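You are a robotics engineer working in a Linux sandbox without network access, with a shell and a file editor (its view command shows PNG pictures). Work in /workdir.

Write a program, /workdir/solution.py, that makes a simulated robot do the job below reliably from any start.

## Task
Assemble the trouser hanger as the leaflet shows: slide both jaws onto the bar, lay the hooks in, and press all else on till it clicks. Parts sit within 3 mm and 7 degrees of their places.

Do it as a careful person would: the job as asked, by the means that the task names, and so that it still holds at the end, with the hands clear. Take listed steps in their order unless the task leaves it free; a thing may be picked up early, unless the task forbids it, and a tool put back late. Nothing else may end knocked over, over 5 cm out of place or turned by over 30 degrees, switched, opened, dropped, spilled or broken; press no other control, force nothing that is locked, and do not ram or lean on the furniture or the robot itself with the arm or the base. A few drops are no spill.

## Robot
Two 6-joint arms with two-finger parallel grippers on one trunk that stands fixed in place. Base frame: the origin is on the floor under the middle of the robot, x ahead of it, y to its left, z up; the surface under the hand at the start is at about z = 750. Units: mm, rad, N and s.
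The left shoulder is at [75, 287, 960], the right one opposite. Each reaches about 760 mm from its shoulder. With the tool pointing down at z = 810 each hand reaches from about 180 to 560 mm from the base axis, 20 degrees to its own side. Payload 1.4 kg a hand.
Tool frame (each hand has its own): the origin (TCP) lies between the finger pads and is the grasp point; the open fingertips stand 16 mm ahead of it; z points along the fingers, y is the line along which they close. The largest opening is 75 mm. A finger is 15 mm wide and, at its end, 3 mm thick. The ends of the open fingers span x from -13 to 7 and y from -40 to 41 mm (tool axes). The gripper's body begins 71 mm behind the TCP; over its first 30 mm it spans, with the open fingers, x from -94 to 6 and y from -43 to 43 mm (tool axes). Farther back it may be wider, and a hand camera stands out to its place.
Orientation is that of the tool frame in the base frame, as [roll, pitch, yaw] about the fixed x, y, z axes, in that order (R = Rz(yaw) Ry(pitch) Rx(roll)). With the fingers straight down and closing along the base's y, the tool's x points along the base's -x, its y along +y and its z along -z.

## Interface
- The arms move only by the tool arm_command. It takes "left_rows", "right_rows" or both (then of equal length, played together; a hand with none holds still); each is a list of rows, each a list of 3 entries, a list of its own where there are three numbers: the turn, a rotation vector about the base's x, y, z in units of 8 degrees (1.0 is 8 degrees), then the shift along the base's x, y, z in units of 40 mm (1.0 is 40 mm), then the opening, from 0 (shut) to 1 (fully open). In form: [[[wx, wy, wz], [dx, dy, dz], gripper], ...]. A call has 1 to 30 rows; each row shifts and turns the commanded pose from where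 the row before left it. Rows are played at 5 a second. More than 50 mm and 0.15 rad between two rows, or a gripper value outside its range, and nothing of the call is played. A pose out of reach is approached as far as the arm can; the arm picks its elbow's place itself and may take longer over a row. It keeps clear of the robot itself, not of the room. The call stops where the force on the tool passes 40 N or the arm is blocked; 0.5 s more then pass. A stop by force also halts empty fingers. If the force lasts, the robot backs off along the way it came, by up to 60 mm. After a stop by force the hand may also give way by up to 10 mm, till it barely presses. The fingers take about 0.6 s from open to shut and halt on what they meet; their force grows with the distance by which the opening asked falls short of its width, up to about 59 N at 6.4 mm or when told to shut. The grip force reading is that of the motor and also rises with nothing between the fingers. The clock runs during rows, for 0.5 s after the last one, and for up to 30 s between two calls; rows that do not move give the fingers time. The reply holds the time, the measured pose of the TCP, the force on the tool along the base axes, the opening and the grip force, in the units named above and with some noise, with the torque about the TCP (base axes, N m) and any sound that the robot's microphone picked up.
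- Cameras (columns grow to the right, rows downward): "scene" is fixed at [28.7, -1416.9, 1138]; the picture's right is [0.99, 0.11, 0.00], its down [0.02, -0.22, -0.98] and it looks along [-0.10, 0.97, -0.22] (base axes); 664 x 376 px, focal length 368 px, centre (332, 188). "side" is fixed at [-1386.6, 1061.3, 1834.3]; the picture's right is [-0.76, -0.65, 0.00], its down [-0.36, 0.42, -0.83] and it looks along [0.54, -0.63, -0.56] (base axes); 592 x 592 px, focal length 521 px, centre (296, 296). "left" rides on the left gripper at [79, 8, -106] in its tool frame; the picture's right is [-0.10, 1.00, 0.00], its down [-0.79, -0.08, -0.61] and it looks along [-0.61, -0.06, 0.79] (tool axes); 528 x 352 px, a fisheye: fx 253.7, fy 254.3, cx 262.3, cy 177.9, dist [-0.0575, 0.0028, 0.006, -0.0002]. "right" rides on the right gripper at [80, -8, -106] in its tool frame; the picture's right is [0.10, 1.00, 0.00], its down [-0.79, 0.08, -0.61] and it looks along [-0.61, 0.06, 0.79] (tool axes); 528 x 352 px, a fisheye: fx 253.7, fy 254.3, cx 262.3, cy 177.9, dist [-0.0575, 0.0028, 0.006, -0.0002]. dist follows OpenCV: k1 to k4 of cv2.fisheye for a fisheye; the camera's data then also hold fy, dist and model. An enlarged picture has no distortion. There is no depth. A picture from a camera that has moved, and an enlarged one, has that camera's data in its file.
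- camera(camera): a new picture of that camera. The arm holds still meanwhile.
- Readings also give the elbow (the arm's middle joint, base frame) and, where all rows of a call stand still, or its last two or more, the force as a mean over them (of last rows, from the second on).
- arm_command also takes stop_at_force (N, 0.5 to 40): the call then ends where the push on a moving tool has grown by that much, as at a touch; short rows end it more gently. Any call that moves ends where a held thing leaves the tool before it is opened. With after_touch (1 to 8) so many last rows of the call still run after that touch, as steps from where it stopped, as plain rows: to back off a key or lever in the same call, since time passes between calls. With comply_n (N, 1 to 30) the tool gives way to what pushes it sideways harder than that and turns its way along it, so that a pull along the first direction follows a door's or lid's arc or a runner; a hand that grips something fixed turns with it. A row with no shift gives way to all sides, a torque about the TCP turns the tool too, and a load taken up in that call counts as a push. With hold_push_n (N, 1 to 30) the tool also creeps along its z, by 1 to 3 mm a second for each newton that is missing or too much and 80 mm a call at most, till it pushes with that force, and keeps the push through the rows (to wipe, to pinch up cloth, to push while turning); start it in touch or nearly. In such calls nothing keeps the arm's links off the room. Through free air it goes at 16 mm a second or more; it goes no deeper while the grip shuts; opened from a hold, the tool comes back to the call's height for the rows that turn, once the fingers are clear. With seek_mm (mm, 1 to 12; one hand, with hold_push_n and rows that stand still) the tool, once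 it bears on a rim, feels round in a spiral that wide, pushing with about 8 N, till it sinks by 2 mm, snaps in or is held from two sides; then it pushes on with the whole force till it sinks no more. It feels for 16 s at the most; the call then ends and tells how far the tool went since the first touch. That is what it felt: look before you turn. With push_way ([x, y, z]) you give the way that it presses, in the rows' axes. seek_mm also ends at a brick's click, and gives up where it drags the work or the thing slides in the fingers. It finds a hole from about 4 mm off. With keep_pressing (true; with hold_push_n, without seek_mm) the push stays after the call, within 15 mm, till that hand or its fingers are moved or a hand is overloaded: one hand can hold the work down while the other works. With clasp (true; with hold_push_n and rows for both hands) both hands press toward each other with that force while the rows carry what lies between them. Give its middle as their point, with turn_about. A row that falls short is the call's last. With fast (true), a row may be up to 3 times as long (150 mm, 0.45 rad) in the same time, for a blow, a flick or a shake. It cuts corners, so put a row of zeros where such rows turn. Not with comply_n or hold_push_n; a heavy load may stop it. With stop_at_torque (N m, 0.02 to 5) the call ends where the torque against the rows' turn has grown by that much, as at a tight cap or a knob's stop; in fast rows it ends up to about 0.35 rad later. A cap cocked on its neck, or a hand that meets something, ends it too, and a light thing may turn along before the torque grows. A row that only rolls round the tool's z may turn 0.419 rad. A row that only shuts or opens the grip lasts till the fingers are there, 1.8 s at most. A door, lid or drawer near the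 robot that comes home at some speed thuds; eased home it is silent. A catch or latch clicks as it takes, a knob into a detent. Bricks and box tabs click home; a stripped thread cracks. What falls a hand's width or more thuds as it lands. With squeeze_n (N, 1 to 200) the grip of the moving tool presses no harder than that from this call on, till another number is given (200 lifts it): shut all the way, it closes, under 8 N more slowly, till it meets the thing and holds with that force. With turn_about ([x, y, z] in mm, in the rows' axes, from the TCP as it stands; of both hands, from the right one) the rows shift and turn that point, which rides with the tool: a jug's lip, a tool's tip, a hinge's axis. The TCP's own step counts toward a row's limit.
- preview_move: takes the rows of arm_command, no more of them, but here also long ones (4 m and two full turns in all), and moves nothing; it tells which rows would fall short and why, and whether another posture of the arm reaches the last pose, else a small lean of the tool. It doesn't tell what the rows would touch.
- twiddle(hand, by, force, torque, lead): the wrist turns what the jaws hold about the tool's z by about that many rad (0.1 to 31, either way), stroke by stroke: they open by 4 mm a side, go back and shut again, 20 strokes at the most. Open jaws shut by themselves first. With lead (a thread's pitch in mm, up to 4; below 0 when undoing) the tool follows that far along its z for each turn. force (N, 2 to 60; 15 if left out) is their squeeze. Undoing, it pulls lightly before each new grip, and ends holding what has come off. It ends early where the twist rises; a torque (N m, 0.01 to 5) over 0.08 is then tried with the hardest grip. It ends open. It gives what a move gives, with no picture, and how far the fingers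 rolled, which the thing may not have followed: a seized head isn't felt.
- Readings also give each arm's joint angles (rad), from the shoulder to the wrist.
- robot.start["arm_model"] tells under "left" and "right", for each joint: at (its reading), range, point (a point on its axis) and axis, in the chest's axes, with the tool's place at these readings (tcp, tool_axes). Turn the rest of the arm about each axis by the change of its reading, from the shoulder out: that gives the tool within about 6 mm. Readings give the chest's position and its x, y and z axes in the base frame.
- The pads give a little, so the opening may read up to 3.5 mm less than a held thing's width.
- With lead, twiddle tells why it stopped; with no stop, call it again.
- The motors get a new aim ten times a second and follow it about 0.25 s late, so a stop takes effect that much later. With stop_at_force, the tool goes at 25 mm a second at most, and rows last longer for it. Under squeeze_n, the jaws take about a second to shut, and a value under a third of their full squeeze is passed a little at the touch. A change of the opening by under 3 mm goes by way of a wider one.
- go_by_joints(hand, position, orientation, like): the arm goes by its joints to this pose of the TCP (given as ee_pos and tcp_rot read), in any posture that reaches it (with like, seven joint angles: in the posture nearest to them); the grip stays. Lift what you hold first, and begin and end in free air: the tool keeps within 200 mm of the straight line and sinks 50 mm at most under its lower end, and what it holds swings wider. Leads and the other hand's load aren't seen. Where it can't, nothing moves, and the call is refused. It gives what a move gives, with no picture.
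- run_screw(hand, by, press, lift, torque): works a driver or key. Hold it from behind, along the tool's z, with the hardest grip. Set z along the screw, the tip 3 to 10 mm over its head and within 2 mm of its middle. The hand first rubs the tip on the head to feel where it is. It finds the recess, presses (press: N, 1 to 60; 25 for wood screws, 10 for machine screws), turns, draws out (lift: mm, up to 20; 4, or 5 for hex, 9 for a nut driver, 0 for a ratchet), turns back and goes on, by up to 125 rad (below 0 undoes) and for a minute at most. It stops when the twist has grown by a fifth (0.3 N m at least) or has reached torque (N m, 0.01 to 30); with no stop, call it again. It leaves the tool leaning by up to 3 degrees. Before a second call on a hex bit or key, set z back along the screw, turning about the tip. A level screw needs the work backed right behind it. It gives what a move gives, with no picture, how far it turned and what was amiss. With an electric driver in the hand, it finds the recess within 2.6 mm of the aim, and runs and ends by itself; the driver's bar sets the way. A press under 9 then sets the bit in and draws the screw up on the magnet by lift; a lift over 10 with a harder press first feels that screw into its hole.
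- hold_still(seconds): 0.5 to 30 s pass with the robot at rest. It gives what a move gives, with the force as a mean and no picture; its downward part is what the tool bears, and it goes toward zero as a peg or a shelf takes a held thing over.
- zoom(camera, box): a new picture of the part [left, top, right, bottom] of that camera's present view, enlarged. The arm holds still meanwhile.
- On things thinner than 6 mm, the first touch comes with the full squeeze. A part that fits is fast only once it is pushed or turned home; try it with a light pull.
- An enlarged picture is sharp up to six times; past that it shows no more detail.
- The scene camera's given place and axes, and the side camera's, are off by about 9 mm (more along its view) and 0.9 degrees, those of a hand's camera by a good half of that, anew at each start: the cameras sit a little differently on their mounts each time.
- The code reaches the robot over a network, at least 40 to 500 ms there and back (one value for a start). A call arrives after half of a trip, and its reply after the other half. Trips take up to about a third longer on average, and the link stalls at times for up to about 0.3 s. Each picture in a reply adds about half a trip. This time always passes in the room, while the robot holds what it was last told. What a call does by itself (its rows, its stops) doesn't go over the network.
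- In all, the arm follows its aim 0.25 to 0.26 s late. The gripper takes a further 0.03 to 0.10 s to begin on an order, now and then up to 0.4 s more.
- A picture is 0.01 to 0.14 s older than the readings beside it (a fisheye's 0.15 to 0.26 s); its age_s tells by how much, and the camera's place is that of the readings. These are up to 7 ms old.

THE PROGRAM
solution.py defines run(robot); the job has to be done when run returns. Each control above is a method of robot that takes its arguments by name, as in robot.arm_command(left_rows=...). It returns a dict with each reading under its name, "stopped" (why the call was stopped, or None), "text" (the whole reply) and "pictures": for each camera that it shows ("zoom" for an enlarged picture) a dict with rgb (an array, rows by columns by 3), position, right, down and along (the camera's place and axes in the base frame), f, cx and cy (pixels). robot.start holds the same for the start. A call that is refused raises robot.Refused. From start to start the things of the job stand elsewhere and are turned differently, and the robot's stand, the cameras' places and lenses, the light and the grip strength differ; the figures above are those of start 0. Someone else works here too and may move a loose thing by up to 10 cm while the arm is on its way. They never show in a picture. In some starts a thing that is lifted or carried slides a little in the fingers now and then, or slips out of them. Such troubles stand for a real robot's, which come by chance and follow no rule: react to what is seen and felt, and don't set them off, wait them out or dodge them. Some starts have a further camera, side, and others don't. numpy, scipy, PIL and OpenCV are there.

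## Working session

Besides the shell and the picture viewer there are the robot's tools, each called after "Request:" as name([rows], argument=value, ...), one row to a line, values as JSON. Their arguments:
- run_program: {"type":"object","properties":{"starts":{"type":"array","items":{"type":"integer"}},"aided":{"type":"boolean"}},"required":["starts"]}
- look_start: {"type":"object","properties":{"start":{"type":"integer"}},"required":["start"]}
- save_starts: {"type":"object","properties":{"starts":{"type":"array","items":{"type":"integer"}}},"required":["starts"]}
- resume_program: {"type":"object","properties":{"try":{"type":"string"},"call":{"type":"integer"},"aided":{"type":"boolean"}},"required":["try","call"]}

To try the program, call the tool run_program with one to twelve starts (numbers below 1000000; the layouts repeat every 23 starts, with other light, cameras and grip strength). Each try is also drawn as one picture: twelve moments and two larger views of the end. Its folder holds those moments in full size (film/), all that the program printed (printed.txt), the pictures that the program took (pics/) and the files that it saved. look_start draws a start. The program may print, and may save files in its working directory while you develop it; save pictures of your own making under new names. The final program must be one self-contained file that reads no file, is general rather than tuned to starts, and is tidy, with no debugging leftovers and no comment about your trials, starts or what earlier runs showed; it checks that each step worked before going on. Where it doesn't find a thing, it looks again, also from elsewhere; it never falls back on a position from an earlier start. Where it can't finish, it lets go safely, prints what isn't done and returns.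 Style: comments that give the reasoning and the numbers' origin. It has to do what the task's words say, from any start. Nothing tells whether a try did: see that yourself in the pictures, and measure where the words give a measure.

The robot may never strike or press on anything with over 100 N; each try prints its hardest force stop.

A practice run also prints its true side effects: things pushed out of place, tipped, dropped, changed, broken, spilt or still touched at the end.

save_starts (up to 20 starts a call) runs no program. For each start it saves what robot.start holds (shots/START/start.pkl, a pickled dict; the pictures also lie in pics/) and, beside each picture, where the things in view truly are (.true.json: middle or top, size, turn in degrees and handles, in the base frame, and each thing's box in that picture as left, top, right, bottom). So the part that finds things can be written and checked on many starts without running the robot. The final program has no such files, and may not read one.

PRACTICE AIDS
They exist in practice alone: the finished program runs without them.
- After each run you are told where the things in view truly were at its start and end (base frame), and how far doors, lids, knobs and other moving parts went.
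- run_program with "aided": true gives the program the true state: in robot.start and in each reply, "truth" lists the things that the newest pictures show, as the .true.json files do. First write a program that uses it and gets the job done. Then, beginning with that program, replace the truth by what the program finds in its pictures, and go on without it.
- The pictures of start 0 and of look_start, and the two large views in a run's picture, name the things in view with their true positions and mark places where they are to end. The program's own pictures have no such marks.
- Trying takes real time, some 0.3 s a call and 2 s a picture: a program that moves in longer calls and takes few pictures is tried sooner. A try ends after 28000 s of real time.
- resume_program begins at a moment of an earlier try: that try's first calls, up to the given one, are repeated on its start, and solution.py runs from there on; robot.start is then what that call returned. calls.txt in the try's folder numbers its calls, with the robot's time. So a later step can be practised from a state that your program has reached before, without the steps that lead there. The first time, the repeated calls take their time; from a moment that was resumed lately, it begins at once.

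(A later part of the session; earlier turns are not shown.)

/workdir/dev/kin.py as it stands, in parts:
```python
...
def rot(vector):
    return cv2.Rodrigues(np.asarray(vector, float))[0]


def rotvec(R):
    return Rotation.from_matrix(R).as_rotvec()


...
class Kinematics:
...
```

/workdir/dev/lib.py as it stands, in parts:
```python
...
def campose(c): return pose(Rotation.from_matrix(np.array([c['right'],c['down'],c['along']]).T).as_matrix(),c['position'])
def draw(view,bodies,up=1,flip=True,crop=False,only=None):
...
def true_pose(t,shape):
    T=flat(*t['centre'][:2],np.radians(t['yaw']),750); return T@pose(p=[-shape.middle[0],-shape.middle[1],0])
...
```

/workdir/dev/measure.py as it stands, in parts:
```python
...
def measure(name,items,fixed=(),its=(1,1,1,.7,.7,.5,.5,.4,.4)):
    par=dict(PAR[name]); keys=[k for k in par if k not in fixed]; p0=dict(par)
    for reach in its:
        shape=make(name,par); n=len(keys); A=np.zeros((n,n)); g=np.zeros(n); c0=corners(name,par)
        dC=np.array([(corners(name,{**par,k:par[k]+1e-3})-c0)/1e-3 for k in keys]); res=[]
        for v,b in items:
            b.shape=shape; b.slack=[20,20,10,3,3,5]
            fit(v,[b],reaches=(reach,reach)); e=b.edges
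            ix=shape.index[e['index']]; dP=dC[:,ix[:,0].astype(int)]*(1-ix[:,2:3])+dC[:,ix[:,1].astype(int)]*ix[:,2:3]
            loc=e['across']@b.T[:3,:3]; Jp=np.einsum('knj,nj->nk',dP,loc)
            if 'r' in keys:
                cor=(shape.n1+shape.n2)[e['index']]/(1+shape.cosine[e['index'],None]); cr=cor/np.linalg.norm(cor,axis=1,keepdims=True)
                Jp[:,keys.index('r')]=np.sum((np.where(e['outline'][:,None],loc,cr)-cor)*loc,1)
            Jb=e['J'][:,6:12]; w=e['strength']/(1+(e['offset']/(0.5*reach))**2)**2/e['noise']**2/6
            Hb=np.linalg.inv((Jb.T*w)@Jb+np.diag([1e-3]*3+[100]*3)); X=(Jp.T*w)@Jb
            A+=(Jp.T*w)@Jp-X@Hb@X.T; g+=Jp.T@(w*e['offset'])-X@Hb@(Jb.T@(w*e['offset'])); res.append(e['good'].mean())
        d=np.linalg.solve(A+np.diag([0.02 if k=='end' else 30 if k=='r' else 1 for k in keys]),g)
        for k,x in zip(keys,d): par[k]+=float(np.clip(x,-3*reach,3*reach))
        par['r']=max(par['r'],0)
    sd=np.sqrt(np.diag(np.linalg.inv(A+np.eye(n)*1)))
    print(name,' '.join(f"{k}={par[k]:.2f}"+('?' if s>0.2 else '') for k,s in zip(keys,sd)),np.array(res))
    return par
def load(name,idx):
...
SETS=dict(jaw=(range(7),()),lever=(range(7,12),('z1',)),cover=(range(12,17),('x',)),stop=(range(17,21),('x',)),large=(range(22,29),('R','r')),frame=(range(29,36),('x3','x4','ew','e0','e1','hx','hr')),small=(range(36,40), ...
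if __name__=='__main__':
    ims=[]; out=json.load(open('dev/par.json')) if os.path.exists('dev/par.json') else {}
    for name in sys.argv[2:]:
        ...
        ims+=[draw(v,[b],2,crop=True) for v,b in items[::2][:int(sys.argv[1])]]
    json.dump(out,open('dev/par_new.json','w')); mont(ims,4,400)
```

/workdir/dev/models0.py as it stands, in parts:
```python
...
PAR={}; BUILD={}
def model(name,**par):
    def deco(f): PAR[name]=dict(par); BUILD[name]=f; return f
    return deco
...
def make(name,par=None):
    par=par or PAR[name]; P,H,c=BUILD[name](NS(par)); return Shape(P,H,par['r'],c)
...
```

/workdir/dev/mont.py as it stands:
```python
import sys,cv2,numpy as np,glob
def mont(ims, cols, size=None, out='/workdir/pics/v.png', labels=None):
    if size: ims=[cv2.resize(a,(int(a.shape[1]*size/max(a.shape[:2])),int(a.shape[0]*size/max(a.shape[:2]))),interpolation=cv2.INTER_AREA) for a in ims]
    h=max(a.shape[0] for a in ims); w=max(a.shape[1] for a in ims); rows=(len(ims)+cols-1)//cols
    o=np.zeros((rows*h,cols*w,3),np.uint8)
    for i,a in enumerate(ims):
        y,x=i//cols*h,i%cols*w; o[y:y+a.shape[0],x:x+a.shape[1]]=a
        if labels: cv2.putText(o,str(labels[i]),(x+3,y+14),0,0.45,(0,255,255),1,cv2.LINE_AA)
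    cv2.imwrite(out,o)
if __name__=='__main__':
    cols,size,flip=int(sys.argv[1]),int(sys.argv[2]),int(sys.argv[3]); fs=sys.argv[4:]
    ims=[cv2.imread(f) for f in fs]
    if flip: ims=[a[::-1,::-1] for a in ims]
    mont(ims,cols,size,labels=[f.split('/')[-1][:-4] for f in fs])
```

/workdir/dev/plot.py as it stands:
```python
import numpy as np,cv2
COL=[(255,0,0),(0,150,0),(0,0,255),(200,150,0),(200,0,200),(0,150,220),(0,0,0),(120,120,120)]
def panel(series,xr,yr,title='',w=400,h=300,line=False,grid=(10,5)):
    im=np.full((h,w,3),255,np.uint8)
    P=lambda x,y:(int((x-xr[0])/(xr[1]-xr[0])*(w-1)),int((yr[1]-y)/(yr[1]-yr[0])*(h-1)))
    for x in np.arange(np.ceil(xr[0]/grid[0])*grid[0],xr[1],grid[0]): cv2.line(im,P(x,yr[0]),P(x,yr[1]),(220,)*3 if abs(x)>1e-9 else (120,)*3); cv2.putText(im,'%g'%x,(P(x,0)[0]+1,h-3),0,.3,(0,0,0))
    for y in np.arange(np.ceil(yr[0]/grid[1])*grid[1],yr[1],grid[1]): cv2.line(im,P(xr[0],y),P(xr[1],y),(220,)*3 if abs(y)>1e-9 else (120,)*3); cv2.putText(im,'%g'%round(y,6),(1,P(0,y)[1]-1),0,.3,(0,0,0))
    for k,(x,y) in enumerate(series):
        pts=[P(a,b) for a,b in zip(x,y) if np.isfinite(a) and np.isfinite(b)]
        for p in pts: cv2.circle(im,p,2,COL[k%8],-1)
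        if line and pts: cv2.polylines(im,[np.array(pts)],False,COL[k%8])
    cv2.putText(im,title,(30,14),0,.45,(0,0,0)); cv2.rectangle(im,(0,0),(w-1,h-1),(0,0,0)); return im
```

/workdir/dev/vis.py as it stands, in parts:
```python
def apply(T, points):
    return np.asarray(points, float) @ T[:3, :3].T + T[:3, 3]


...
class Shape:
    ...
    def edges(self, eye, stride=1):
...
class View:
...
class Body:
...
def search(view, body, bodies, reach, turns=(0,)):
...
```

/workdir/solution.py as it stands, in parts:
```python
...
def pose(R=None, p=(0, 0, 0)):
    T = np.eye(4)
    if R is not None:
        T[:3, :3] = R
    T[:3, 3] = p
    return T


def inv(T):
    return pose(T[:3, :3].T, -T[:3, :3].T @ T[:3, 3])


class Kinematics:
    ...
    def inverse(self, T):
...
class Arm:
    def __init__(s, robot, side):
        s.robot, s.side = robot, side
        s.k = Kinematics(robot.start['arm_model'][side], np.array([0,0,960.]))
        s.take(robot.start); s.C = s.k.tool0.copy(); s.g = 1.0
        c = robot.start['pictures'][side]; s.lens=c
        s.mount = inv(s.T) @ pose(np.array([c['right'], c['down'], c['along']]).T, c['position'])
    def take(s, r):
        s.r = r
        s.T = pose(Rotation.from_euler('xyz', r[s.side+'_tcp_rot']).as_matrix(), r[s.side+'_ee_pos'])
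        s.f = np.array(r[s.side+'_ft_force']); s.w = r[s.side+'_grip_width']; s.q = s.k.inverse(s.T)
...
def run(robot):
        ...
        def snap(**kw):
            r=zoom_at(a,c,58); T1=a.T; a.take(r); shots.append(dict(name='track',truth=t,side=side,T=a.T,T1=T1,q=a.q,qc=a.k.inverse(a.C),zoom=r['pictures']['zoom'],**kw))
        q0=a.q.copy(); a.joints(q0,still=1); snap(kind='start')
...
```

View /workdir/pics/v.png

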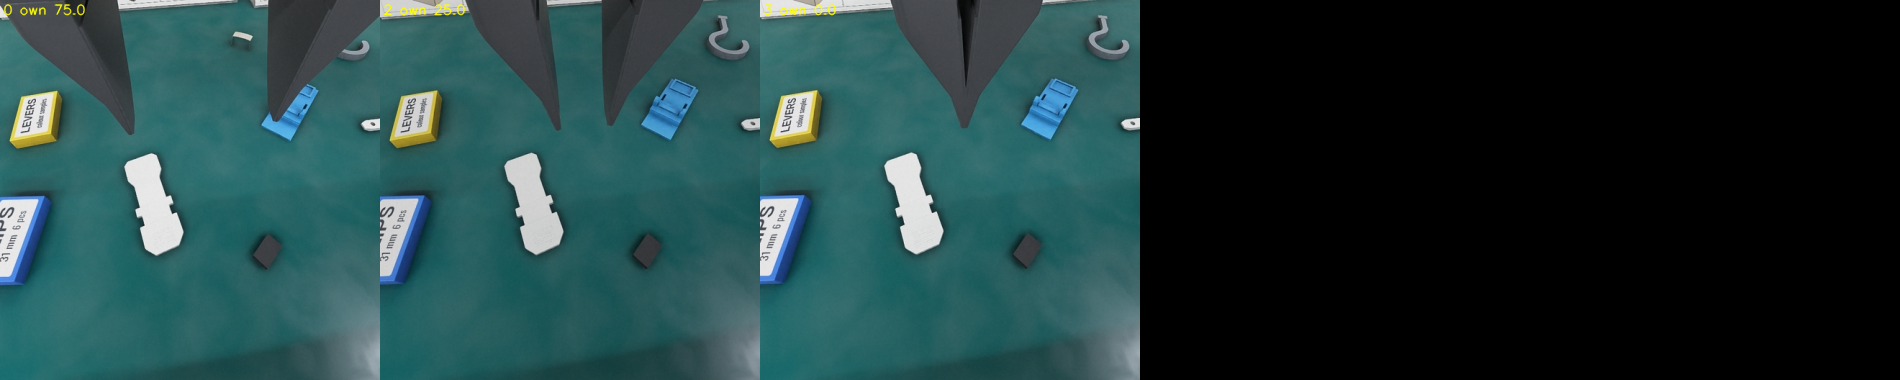

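```bash
cd /workdir; python3 - <<'EOF'
s=open('solution.py').read()
s=s.replace("a.take(r); shots.append(dict(name='track'","z=r['pictures']['zoom']; a.T=pose(Rotation.from_matrix(np.array([z['right'],z['down'],z['along']]).T).as_matrix(),z['position'])@inv(a.mount); a.q=a.k.inverse(a.T); shots.append(dict(name='track'").replace("s.mount = inv(s.T)","s.mount = inv(s.C)")
open('solution.py','w').write(s)
EOF
```

```text
(no output)
```

Request:
run_program(starts=[2,8], aided=true)

```text
start 2: the program ran to its end; ended at 209 s after 327 calls; force stops 0; side effects: none; picture: runs/010_start2/film.png
truly, at the start (base frame, mm): white hanger frame middle [407.0, -60.0, 759.0], turned -90.0 degrees; large grey hook middle [559.0, 40.0, 755.0], turned 69.0 degrees; small grey hook middle [275.0, -199.0, 756.0], turned -6.0 degrees; blue hanger jaw middle [436.0, 174.0, 761.0], turned 47.0 degrees; blue hanger jaw middle [433.0, -432.0, 761.0], turned 116.0 degrees; white neck cover middle [292.0, 101.0, 757.0], turned 62.0 degrees; red size button middle [495.0, -180.0, 755.0], turned -161.0 degrees; black grip pad middle [288.0, 251.0, 754.0], turned 130.0 degrees; white hanger lever middle [343.0, 345.0, 754.0], turned 105.0 degrees; wide steel spring middle [563.0, 205.0, 760.0], turned -123.0 degrees; grey end stop middle [342.0, -71.0, 757.0], turned -106.0 degrees; black grip pad middle [341.0, -23.0, 754.0], turned 96.0 degrees; white hanger lever middle [549.0, -89.0, 754.0], turned -178.0 degrees; wide steel spring middle [477.0, -342.0, 760.0], turned -27.0 degrees; grey end stop middle [233.0, 77.0, 757.0], turned 131.0 degrees; blue packet middle [325.0, 465.0, 758.0], turned -6.0 degrees
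truly, at the end (base frame, mm): white hanger frame middle [407.0, -60.0, 759.0], turned -90.0 degrees; large grey hook middle [559.0, 40.0, 755.0], turned 69.0 degrees; small grey hook middle [275.0, -199.0, 756.0], turned -6.0 degrees; blue hanger jaw middle [436.0, 174.0, 761.0], turned 47.0 degrees; blue hanger jaw middle [433.0, -432.0, 761.0], turned 116.0 degrees; white neck cover middle [292.0, 101.0, 757.0], turned 62.0 degrees; red size button middle [495.0, -180.0, 755.0], turned -161.0 degrees; black grip pad middle [288.0, 251.0, 754.0], turned 130.0 degrees; white hanger lever middle [343.0, 345.0, 754.0], turned 105.0 degrees; wide steel spring middle [563.0, 205.0, 760.0], turned -123.0 degrees; grey end stop middle [342.0, -71.0, 757.0], turned -106.0 degrees; black grip pad middle [341.0, -23.0, 754.0], turned 96.0 degrees; white hanger lever middle [549.0, -89.0, 754.0], turned -178.0 degrees; wide steel spring middle [477.0, -342.0, 760.0], turned -27.0 degrees; grey end stop middle [233.0, 77.0, 757.0], turned 131.0 degrees; blue packet middle [325.0, 465.0, 758.0], turned -6.0 degrees

start 8: the program ran to its end; ended at 201 s after 327 calls; force stops 0; side effects: none; picture: runs/010_start8/film.png
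truly, at the start (base frame, mm): white hanger frame middle [457.0, -60.0, 759.0], turned -90.0 degrees; large grey hook middle [612.0, 39.0, 755.0], turned 87.0 degrees; small grey hook middle [629.0, -69.0, 756.0], turned 90.0 degrees; blue hanger jaw middle [484.0, 223.0, 761.0], turned -158.0 degrees; blue hanger jaw middle [340.0, -277.0, 761.0], turned 148.0 degrees; white neck cover middle [376.0, 293.0, 757.0], turned 35.0 degrees; red size button middle [536.0, -96.0, 755.0], turned -100.0 degrees; black grip pad middle [312.0, -59.0, 754.0], turned 136.0 degrees; white hanger lever middle [363.0, 53.0, 754.0], turned -161.0 degrees; wide steel spring middle [594.0, 186.0, 760.0], turned 80.0 degrees; grey end stop middle [496.0, 138.0, 757.0], turned 164.0 degrees; black grip pad middle [563.0, -56.0, 754.0], turned 164.0 degrees; white hanger lever middle [551.0, -245.0, 754.0], turned 3.0 degrees; wide steel spring middle [633.0, -266.0, 760.0], turned 159.0 degrees; grey end stop middle [547.0, -150.0, 757.0], turned 69.0 degrees; teal dryer arm middle [375.0, -559.0, 758.0], turned 2.0 degrees
truly, at the end (base frame, mm): white hanger frame middle [457.0, -60.0, 759.0], turned -90.0 degrees; large grey hook middle [612.0, 39.0, 755.0], turned 87.0 degrees; small grey hook middle [629.0, -69.0, 756.0], turned 90.0 degrees; blue hanger jaw middle [484.0, 223.0, 761.0], turned -158.0 degrees; blue hanger jaw middle [340.0, -277.0, 761.0], turned 148.0 degrees; white neck cover middle [376.0, 293.0, 757.0], turned 35.0 degrees; red size button middle [536.0, -96.0, 755.0], turned -100.0 degrees; black grip pad middle [312.0, -59.0, 754.0], turned 136.0 degrees; white hanger lever middle [363.0, 53.0, 754.0], turned -161.0 degrees; wide steel spring middle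 [594.0, 186.0, 760.0], turned 80.0 degrees; grey end stop middle [496.0, 138.0, 757.0], turned 164.0 degrees; black grip pad middle [563.0, -56.0, 754.0], turned 164.0 degrees; white hanger lever middle [551.0, -245.0, 754.0], turned 3.0 degrees; wide steel spring middle [633.0, -266.0, 760.0], turned 159.0 degrees; grey end stop middle [547.0, -150.0, 757.0], turned 69.0 degrees; blue packet middle [375.0, 465.0, 758.0], turned -6.0 degrees
```

```bash
cd /workdir; python3 - <<'EOF'
import sys,pickle; sys.path.insert(0,'/workdir/dev'); from mont import mont
S=pickle.load(open('runs/010_start2/data.pkl','rb'))['shots']
sel=[(i,s) for i,s in enumerate(S) if s['name'] not in('track','own')]
mont([s['zoom']['rgb'][::-1,::-1,::-1] if s['zoom']['position'][1]>-1000 else s['zoom']['rgb'][:,:,::-1] for i,s in sel],4,440,labels=[f"{i} {s['name']} {s.get('w','')}" for i,s in sel])
EOF
```

```text
(no output)
```

View /workdir/pics/v.png

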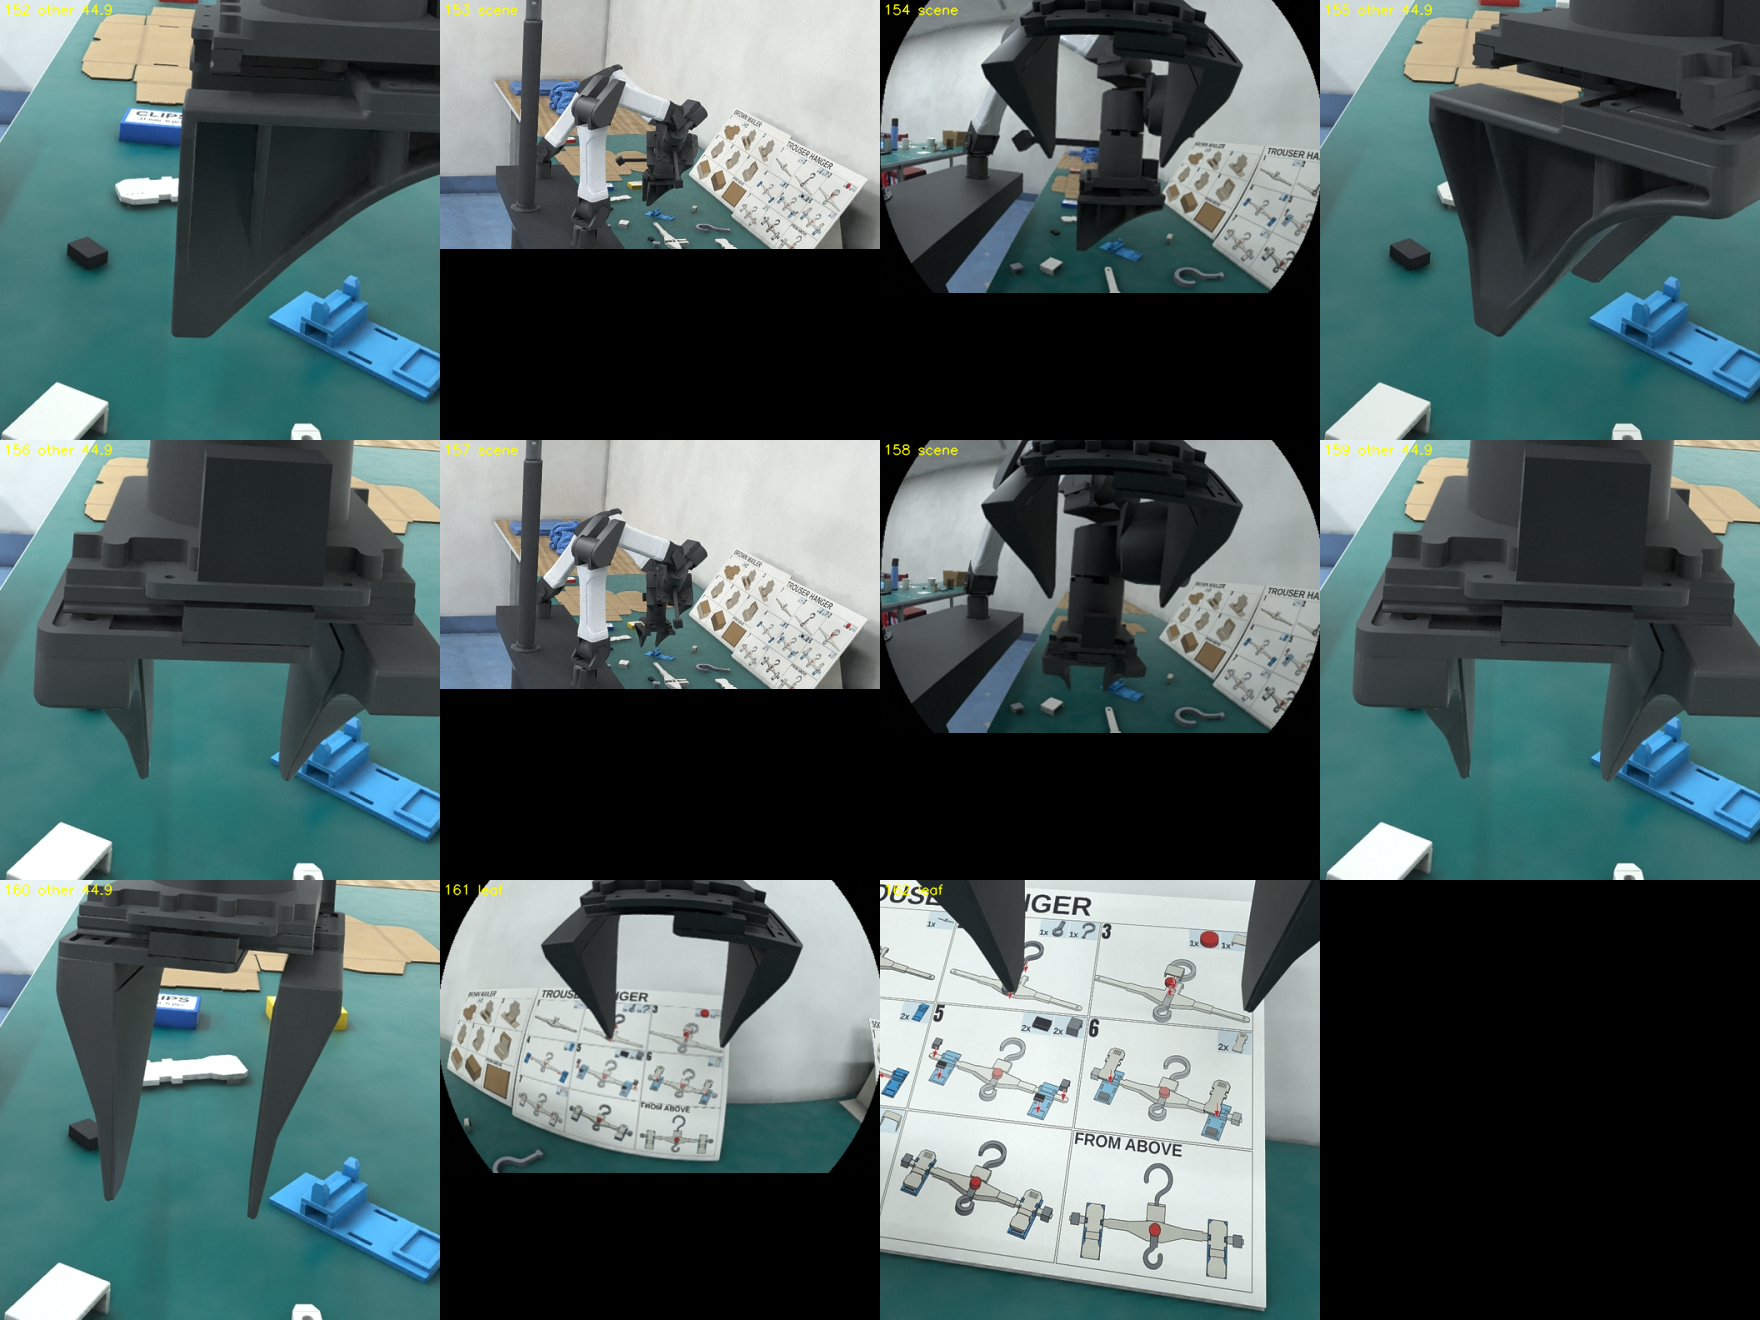

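```bash
cd /workdir; cat > dev/track.py <<'EOF'
exec(open('/workdir/dev/lib.py').read())
sh=make('jaw'); out={}
for run in sys.argv[1:]:
    D=pickle.load(open(f'runs/{run}/data.pkl','rb')); st=D['start']
    for side in('left','right'):
        k=Kinematics(st['arm_model'][side],np.array([0,0,960.])); mount=inv(k.tool0)@campose(st['pictures'][side])
        S=[s for s in D['shots'] if s['name']=='track' and s['side']==side]; T=None; rows=[]
        for s in S:
            v=View(s['zoom'],campose(s['zoom'])); b=Body(sh,true_pose(s['truth'],sh) if T is None else T,[20,20,20,5,5,5])
            if T is None: b.T[2,3]+=6; search(v,b,[b],30,(-6,-3,0,3,6)); fit(v,[b],reaches=(4,3,3,2,2,2))
            else: search(v,b,[b],4)
            fit(v,[b],reaches=(1.5,1,.7,.5,.4)); T=b.T
            if not rows: T0=T
            tool=T0@inv(b.T)@v.T@inv(mount)
            rows.append(dict({a:c for a,c in s.items() if a!='zoom'},qt=k.inverse(tool),tip=apply(tool,[0,0,16]),tipr=apply(s['T'],[0,0,16]),good=b.edges['good'].mean(),q1=k.inverse(s['T1']),Tt=tool))
        out[run,side]=rows; print(run,side,np.min([r['good'] for r in rows]))
pickle.dump(out,open('/tmp/track.pkl','wb'))
EOF
python3 dev/track.py 010_start2 010_start8; cat > /tmp/t.py <<'EOF'
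exec(open('/workdir/dev/lib.py').read())
O=pickle.load(open('/tmp/track.pkl','rb')); ims=[]
G=lambda rows,k:np.array([r[k] for r in rows])
for key in list(O)[::3]:
    rows=O[key]; n=np.arange(len(rows))
    for j in(3,4,5): ims.append(panel([(n,(G(rows,k)[:,j]-rows[0]['q'][j])*1000) for k in('qc','q','qt')],(0,72),(-35,35),f'{key} j{j+1} cmd/read/true',550,260,True))
    sw=np.arctan2(rows[0]['tip'][1]-(300 if key[1]=='left' else -300),rows[0]['tip'][0]-16); R=rot([0,0,sw])
    for j in range(3): ims.append(panel([(n,((G(rows,k)-rows[0]['tip'])@R)[:,j]) for k in('tipr','tipr','tip')],(0,72),(-8,8),'tip '+['radial','tang','z'][j],550,260,True,(10,1)))
for j in(3,4,5):
    S=[]
    for rows in O.values():
        I=[i for i,r in enumerate(rows) if r['kind']=='pulse']; S.append(([rows[i]['A'][j]*1000 for i in I],[(rows[i]['qt'][j]-rows[i-1]['qt'][j])*1000 for i in I]))
    ims.append(panel(S,(-55,55),(-22,22),f'pulse j{j+1} true',550,260))
mont(ims,3)
EOF
python3 /tmp/t.py
```

```text
010_start2 left 0.9345172031076582
010_start2 right 0.7958057395143487
010_start8 left 0.8523862375138734
010_start8 right 0.8137472283813747
```

View /workdir/pics/v.png

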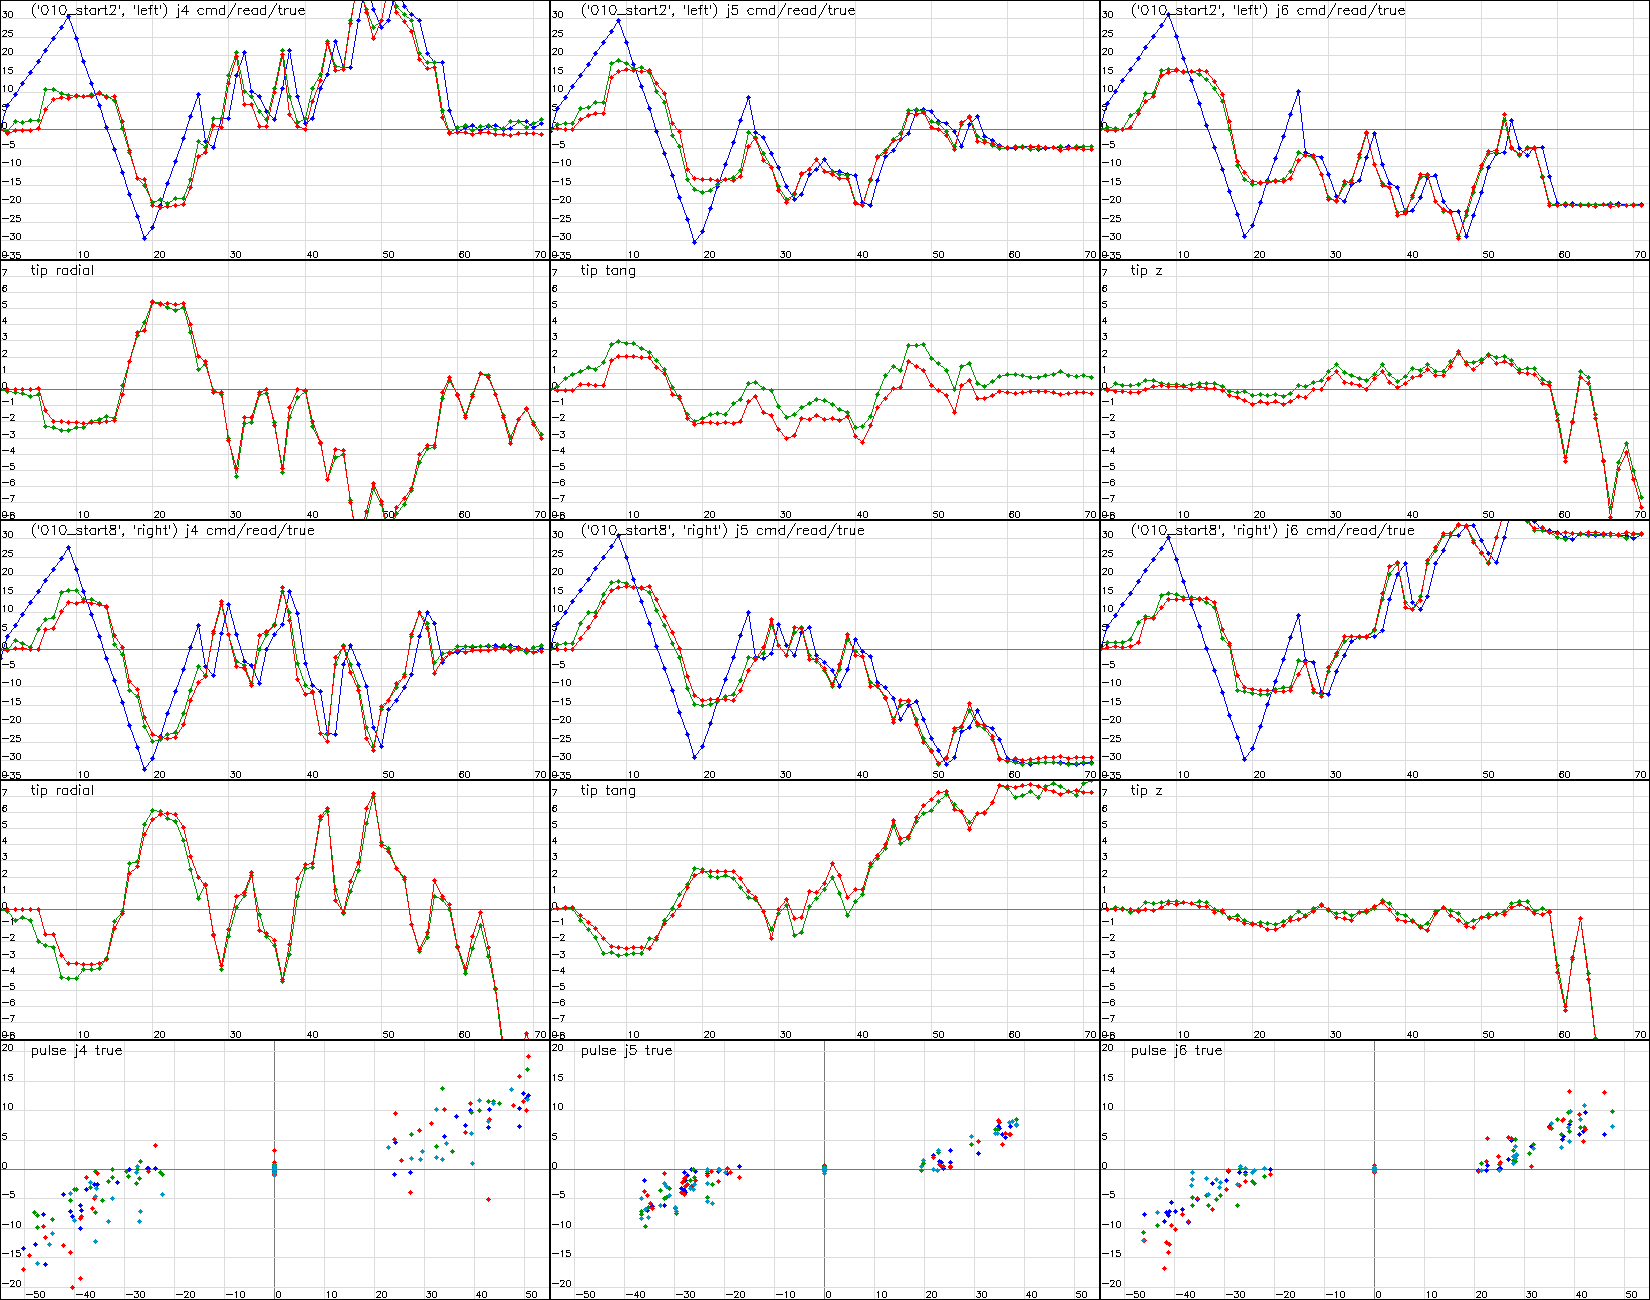

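```bash
cd /workdir; cat >> dev/models0.py <<'EOF'
@model('fingers',w=45,xb0=6,xf0=-6,t0=2.3,xb1=6,xf1=-24,t1=6,u1=8,xb2=6,xf2=-45,t2=13,u2=18,xb3=6,xf3=-70,t3=20,u3=26,g=0,r=0.5)
def _(p):
    h=p.w/2+p.g
    sec=lambda z,xb,xf,t,u:[(xb,h,z),(xf,h,z),(xb,h+t,z),(xf,h+u,z)]
    S=[sec(16,p.xb0,p.xf0,p.t0,p.t0),sec(-4,p.xb1,p.xf1,p.t1,p.u1),sec(-24,p.xb2,p.xf2,p.t2,p.u2),sec(-44,p.xb3,p.xf3,p.t3,p.u3)]
    P=[a+b for a,b in zip(S,S[1:])]
    return P+[[(x,-y,z) for x,y,z in q] for q in P],[],'black'
EOF
cat > dev/measure2.py <<'EOF'
exec(open('/workdir/dev/measure.py').read().split("if __name__")[0].replace("b.shape=shape; b.slack=[20,20,10,3,3,5]","shape=make(name,{**par,'w':b.w}) if name=='fingers' else shape; b.shape=shape"))
items=[]; sh=make('frame')
for i,t in((62,None),(65,1),(66,1),(67,1),(68,1),(34,None)):
    s=S[i]; t=dict(centre=[454,-29],yaw=-105) if t else s['truth']; v=View(s['zoom'],campose(s['zoom'])); b=Body(sh,true_pose(t,sh),[20,20,10,2,2,5]); b.T[2,3]+=5
    b.pivot=np.array([130,0,6.]) if i>60 else sh.middle; search(v,b,[b],20,(-4,-2,0,2,4)); fit(v,[b],reaches=(3,3,2,2,1,1)); items.append((v,b))
items+=load('frame',range(29,34))
out=json.load(open('dev/par.json')); free=('x4','ew','e0','e1','hx','hr')
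out['frame']=measure('frame',items,[k for k in PAR['frame'] if k not in free],its=(2,2,1.5,1,1,.7,.5,.4)); ims=[draw(v,[b],1) for v,b in items[:2]]
items=[]; nom=[]
for run in('010_start2','010_start8'):
    for s in pickle.load(open(f'runs/{run}/data.pkl','rb'))['shots']:
        if s['name'] in('own','other') and s['w']>5:
            v=View(s['zoom'],campose(s['zoom'])); T=s.get('TL',s['T']); b=Body(make('fingers',{**PAR['fingers'],'w':s['w']}),T,[9,9,9,.1,.1,.3] if s['name']=='own' else [20,20,20,1,1,1],pivot=[0,0,10]); b.w=s['w']
            search(v,b,[b],12 if s['name']=='own' else 45); fit(v,[b],reaches=(4,3,3,2,2)); items.append((v,b)); nom.append(T)
out['fingers']=measure('fingers',items,('w','xb0','r'),its=(3,3,2,2,1.5,1,1,.7,.5,.5))
for (v,b),T in list(zip(items,nom))[:6]+list(zip(items,nom))[11:17]: D=inv(T)@b.T; print(b.w,D[:3,3],np.degrees(rotvec(D[:3,:3])))
ims+=[draw(v,[b],1) for v,b in [items[i] for i in(0,5,6,7,8,10)]]; mont(ims,4,400); json.dump(out,open('dev/par_new.json','w'))
EOF
python3 dev/measure2.py
```

```text
frame x4=159.29? ew=3.37? e0=3.80? e1=7.11 hx=153.93? hr=2.29 [0.13 0.12 0.23 0.41 0.84 0.95 0.9  0.92 0.92 0.89 0.96]
fingers xf0=-5.78 t0=2.52 xb1=5.84 xf1=-23.04 t1=5.71 u1=6.47 xb2=7.09 xf2=-38.89 t2=10.25 u2=18.49? xb3=6.13 xf3=-65.51? t3=19.21 u3=26.69 g=-0.16 [0.57 0.44 0.42 0.57 0.48 0.43 0.54 0.55 0.17 0.21 0.41 0.55 0.47 0.35 0.62 0.57 0.44 0.62 0.53 0.34 0.42 0.45]
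75.0 [ 2.09 -4.63 -0.54] [ 0.37 -0.45 -0.89]
50.1 [ 2.47 -4.65 -0.21] [ 0.44 -0.23 -1.24]
25.0 [ 2.92 -4.29 -2.25] [ 0.01 -0.17  0.13]
75.0 [-3.3  -1.92 -2.63] [ 0.08 -0.43 -0.13]
50.1 [-2.48 -1.94 -2.89] [ 0.22 -0.26  0.39]
25.0 [-1.75 -2.03 -3.83] [-0.03 -0.18  0.67]
75.0 [-0.73 -1.76  1.99] [ 0.13 -0.49 -0.14]
49.9 [-0.3  -1.75  1.32] [ 0.   -0.38  0.38]
25.1 [ 0.04 -1.82  1.71] [-0.06 -0.26 -0.01]
75.0 [-0.14 -4.96 -5.64] [ 0.01 -0.4  -0.03]
49.9 [ 0.59 -4.9  -5.92] [ 0.07 -0.3   0.04]
25.1 [ 1.2  -4.83 -5.93] [ 0.09 -0.19  0.49]
```

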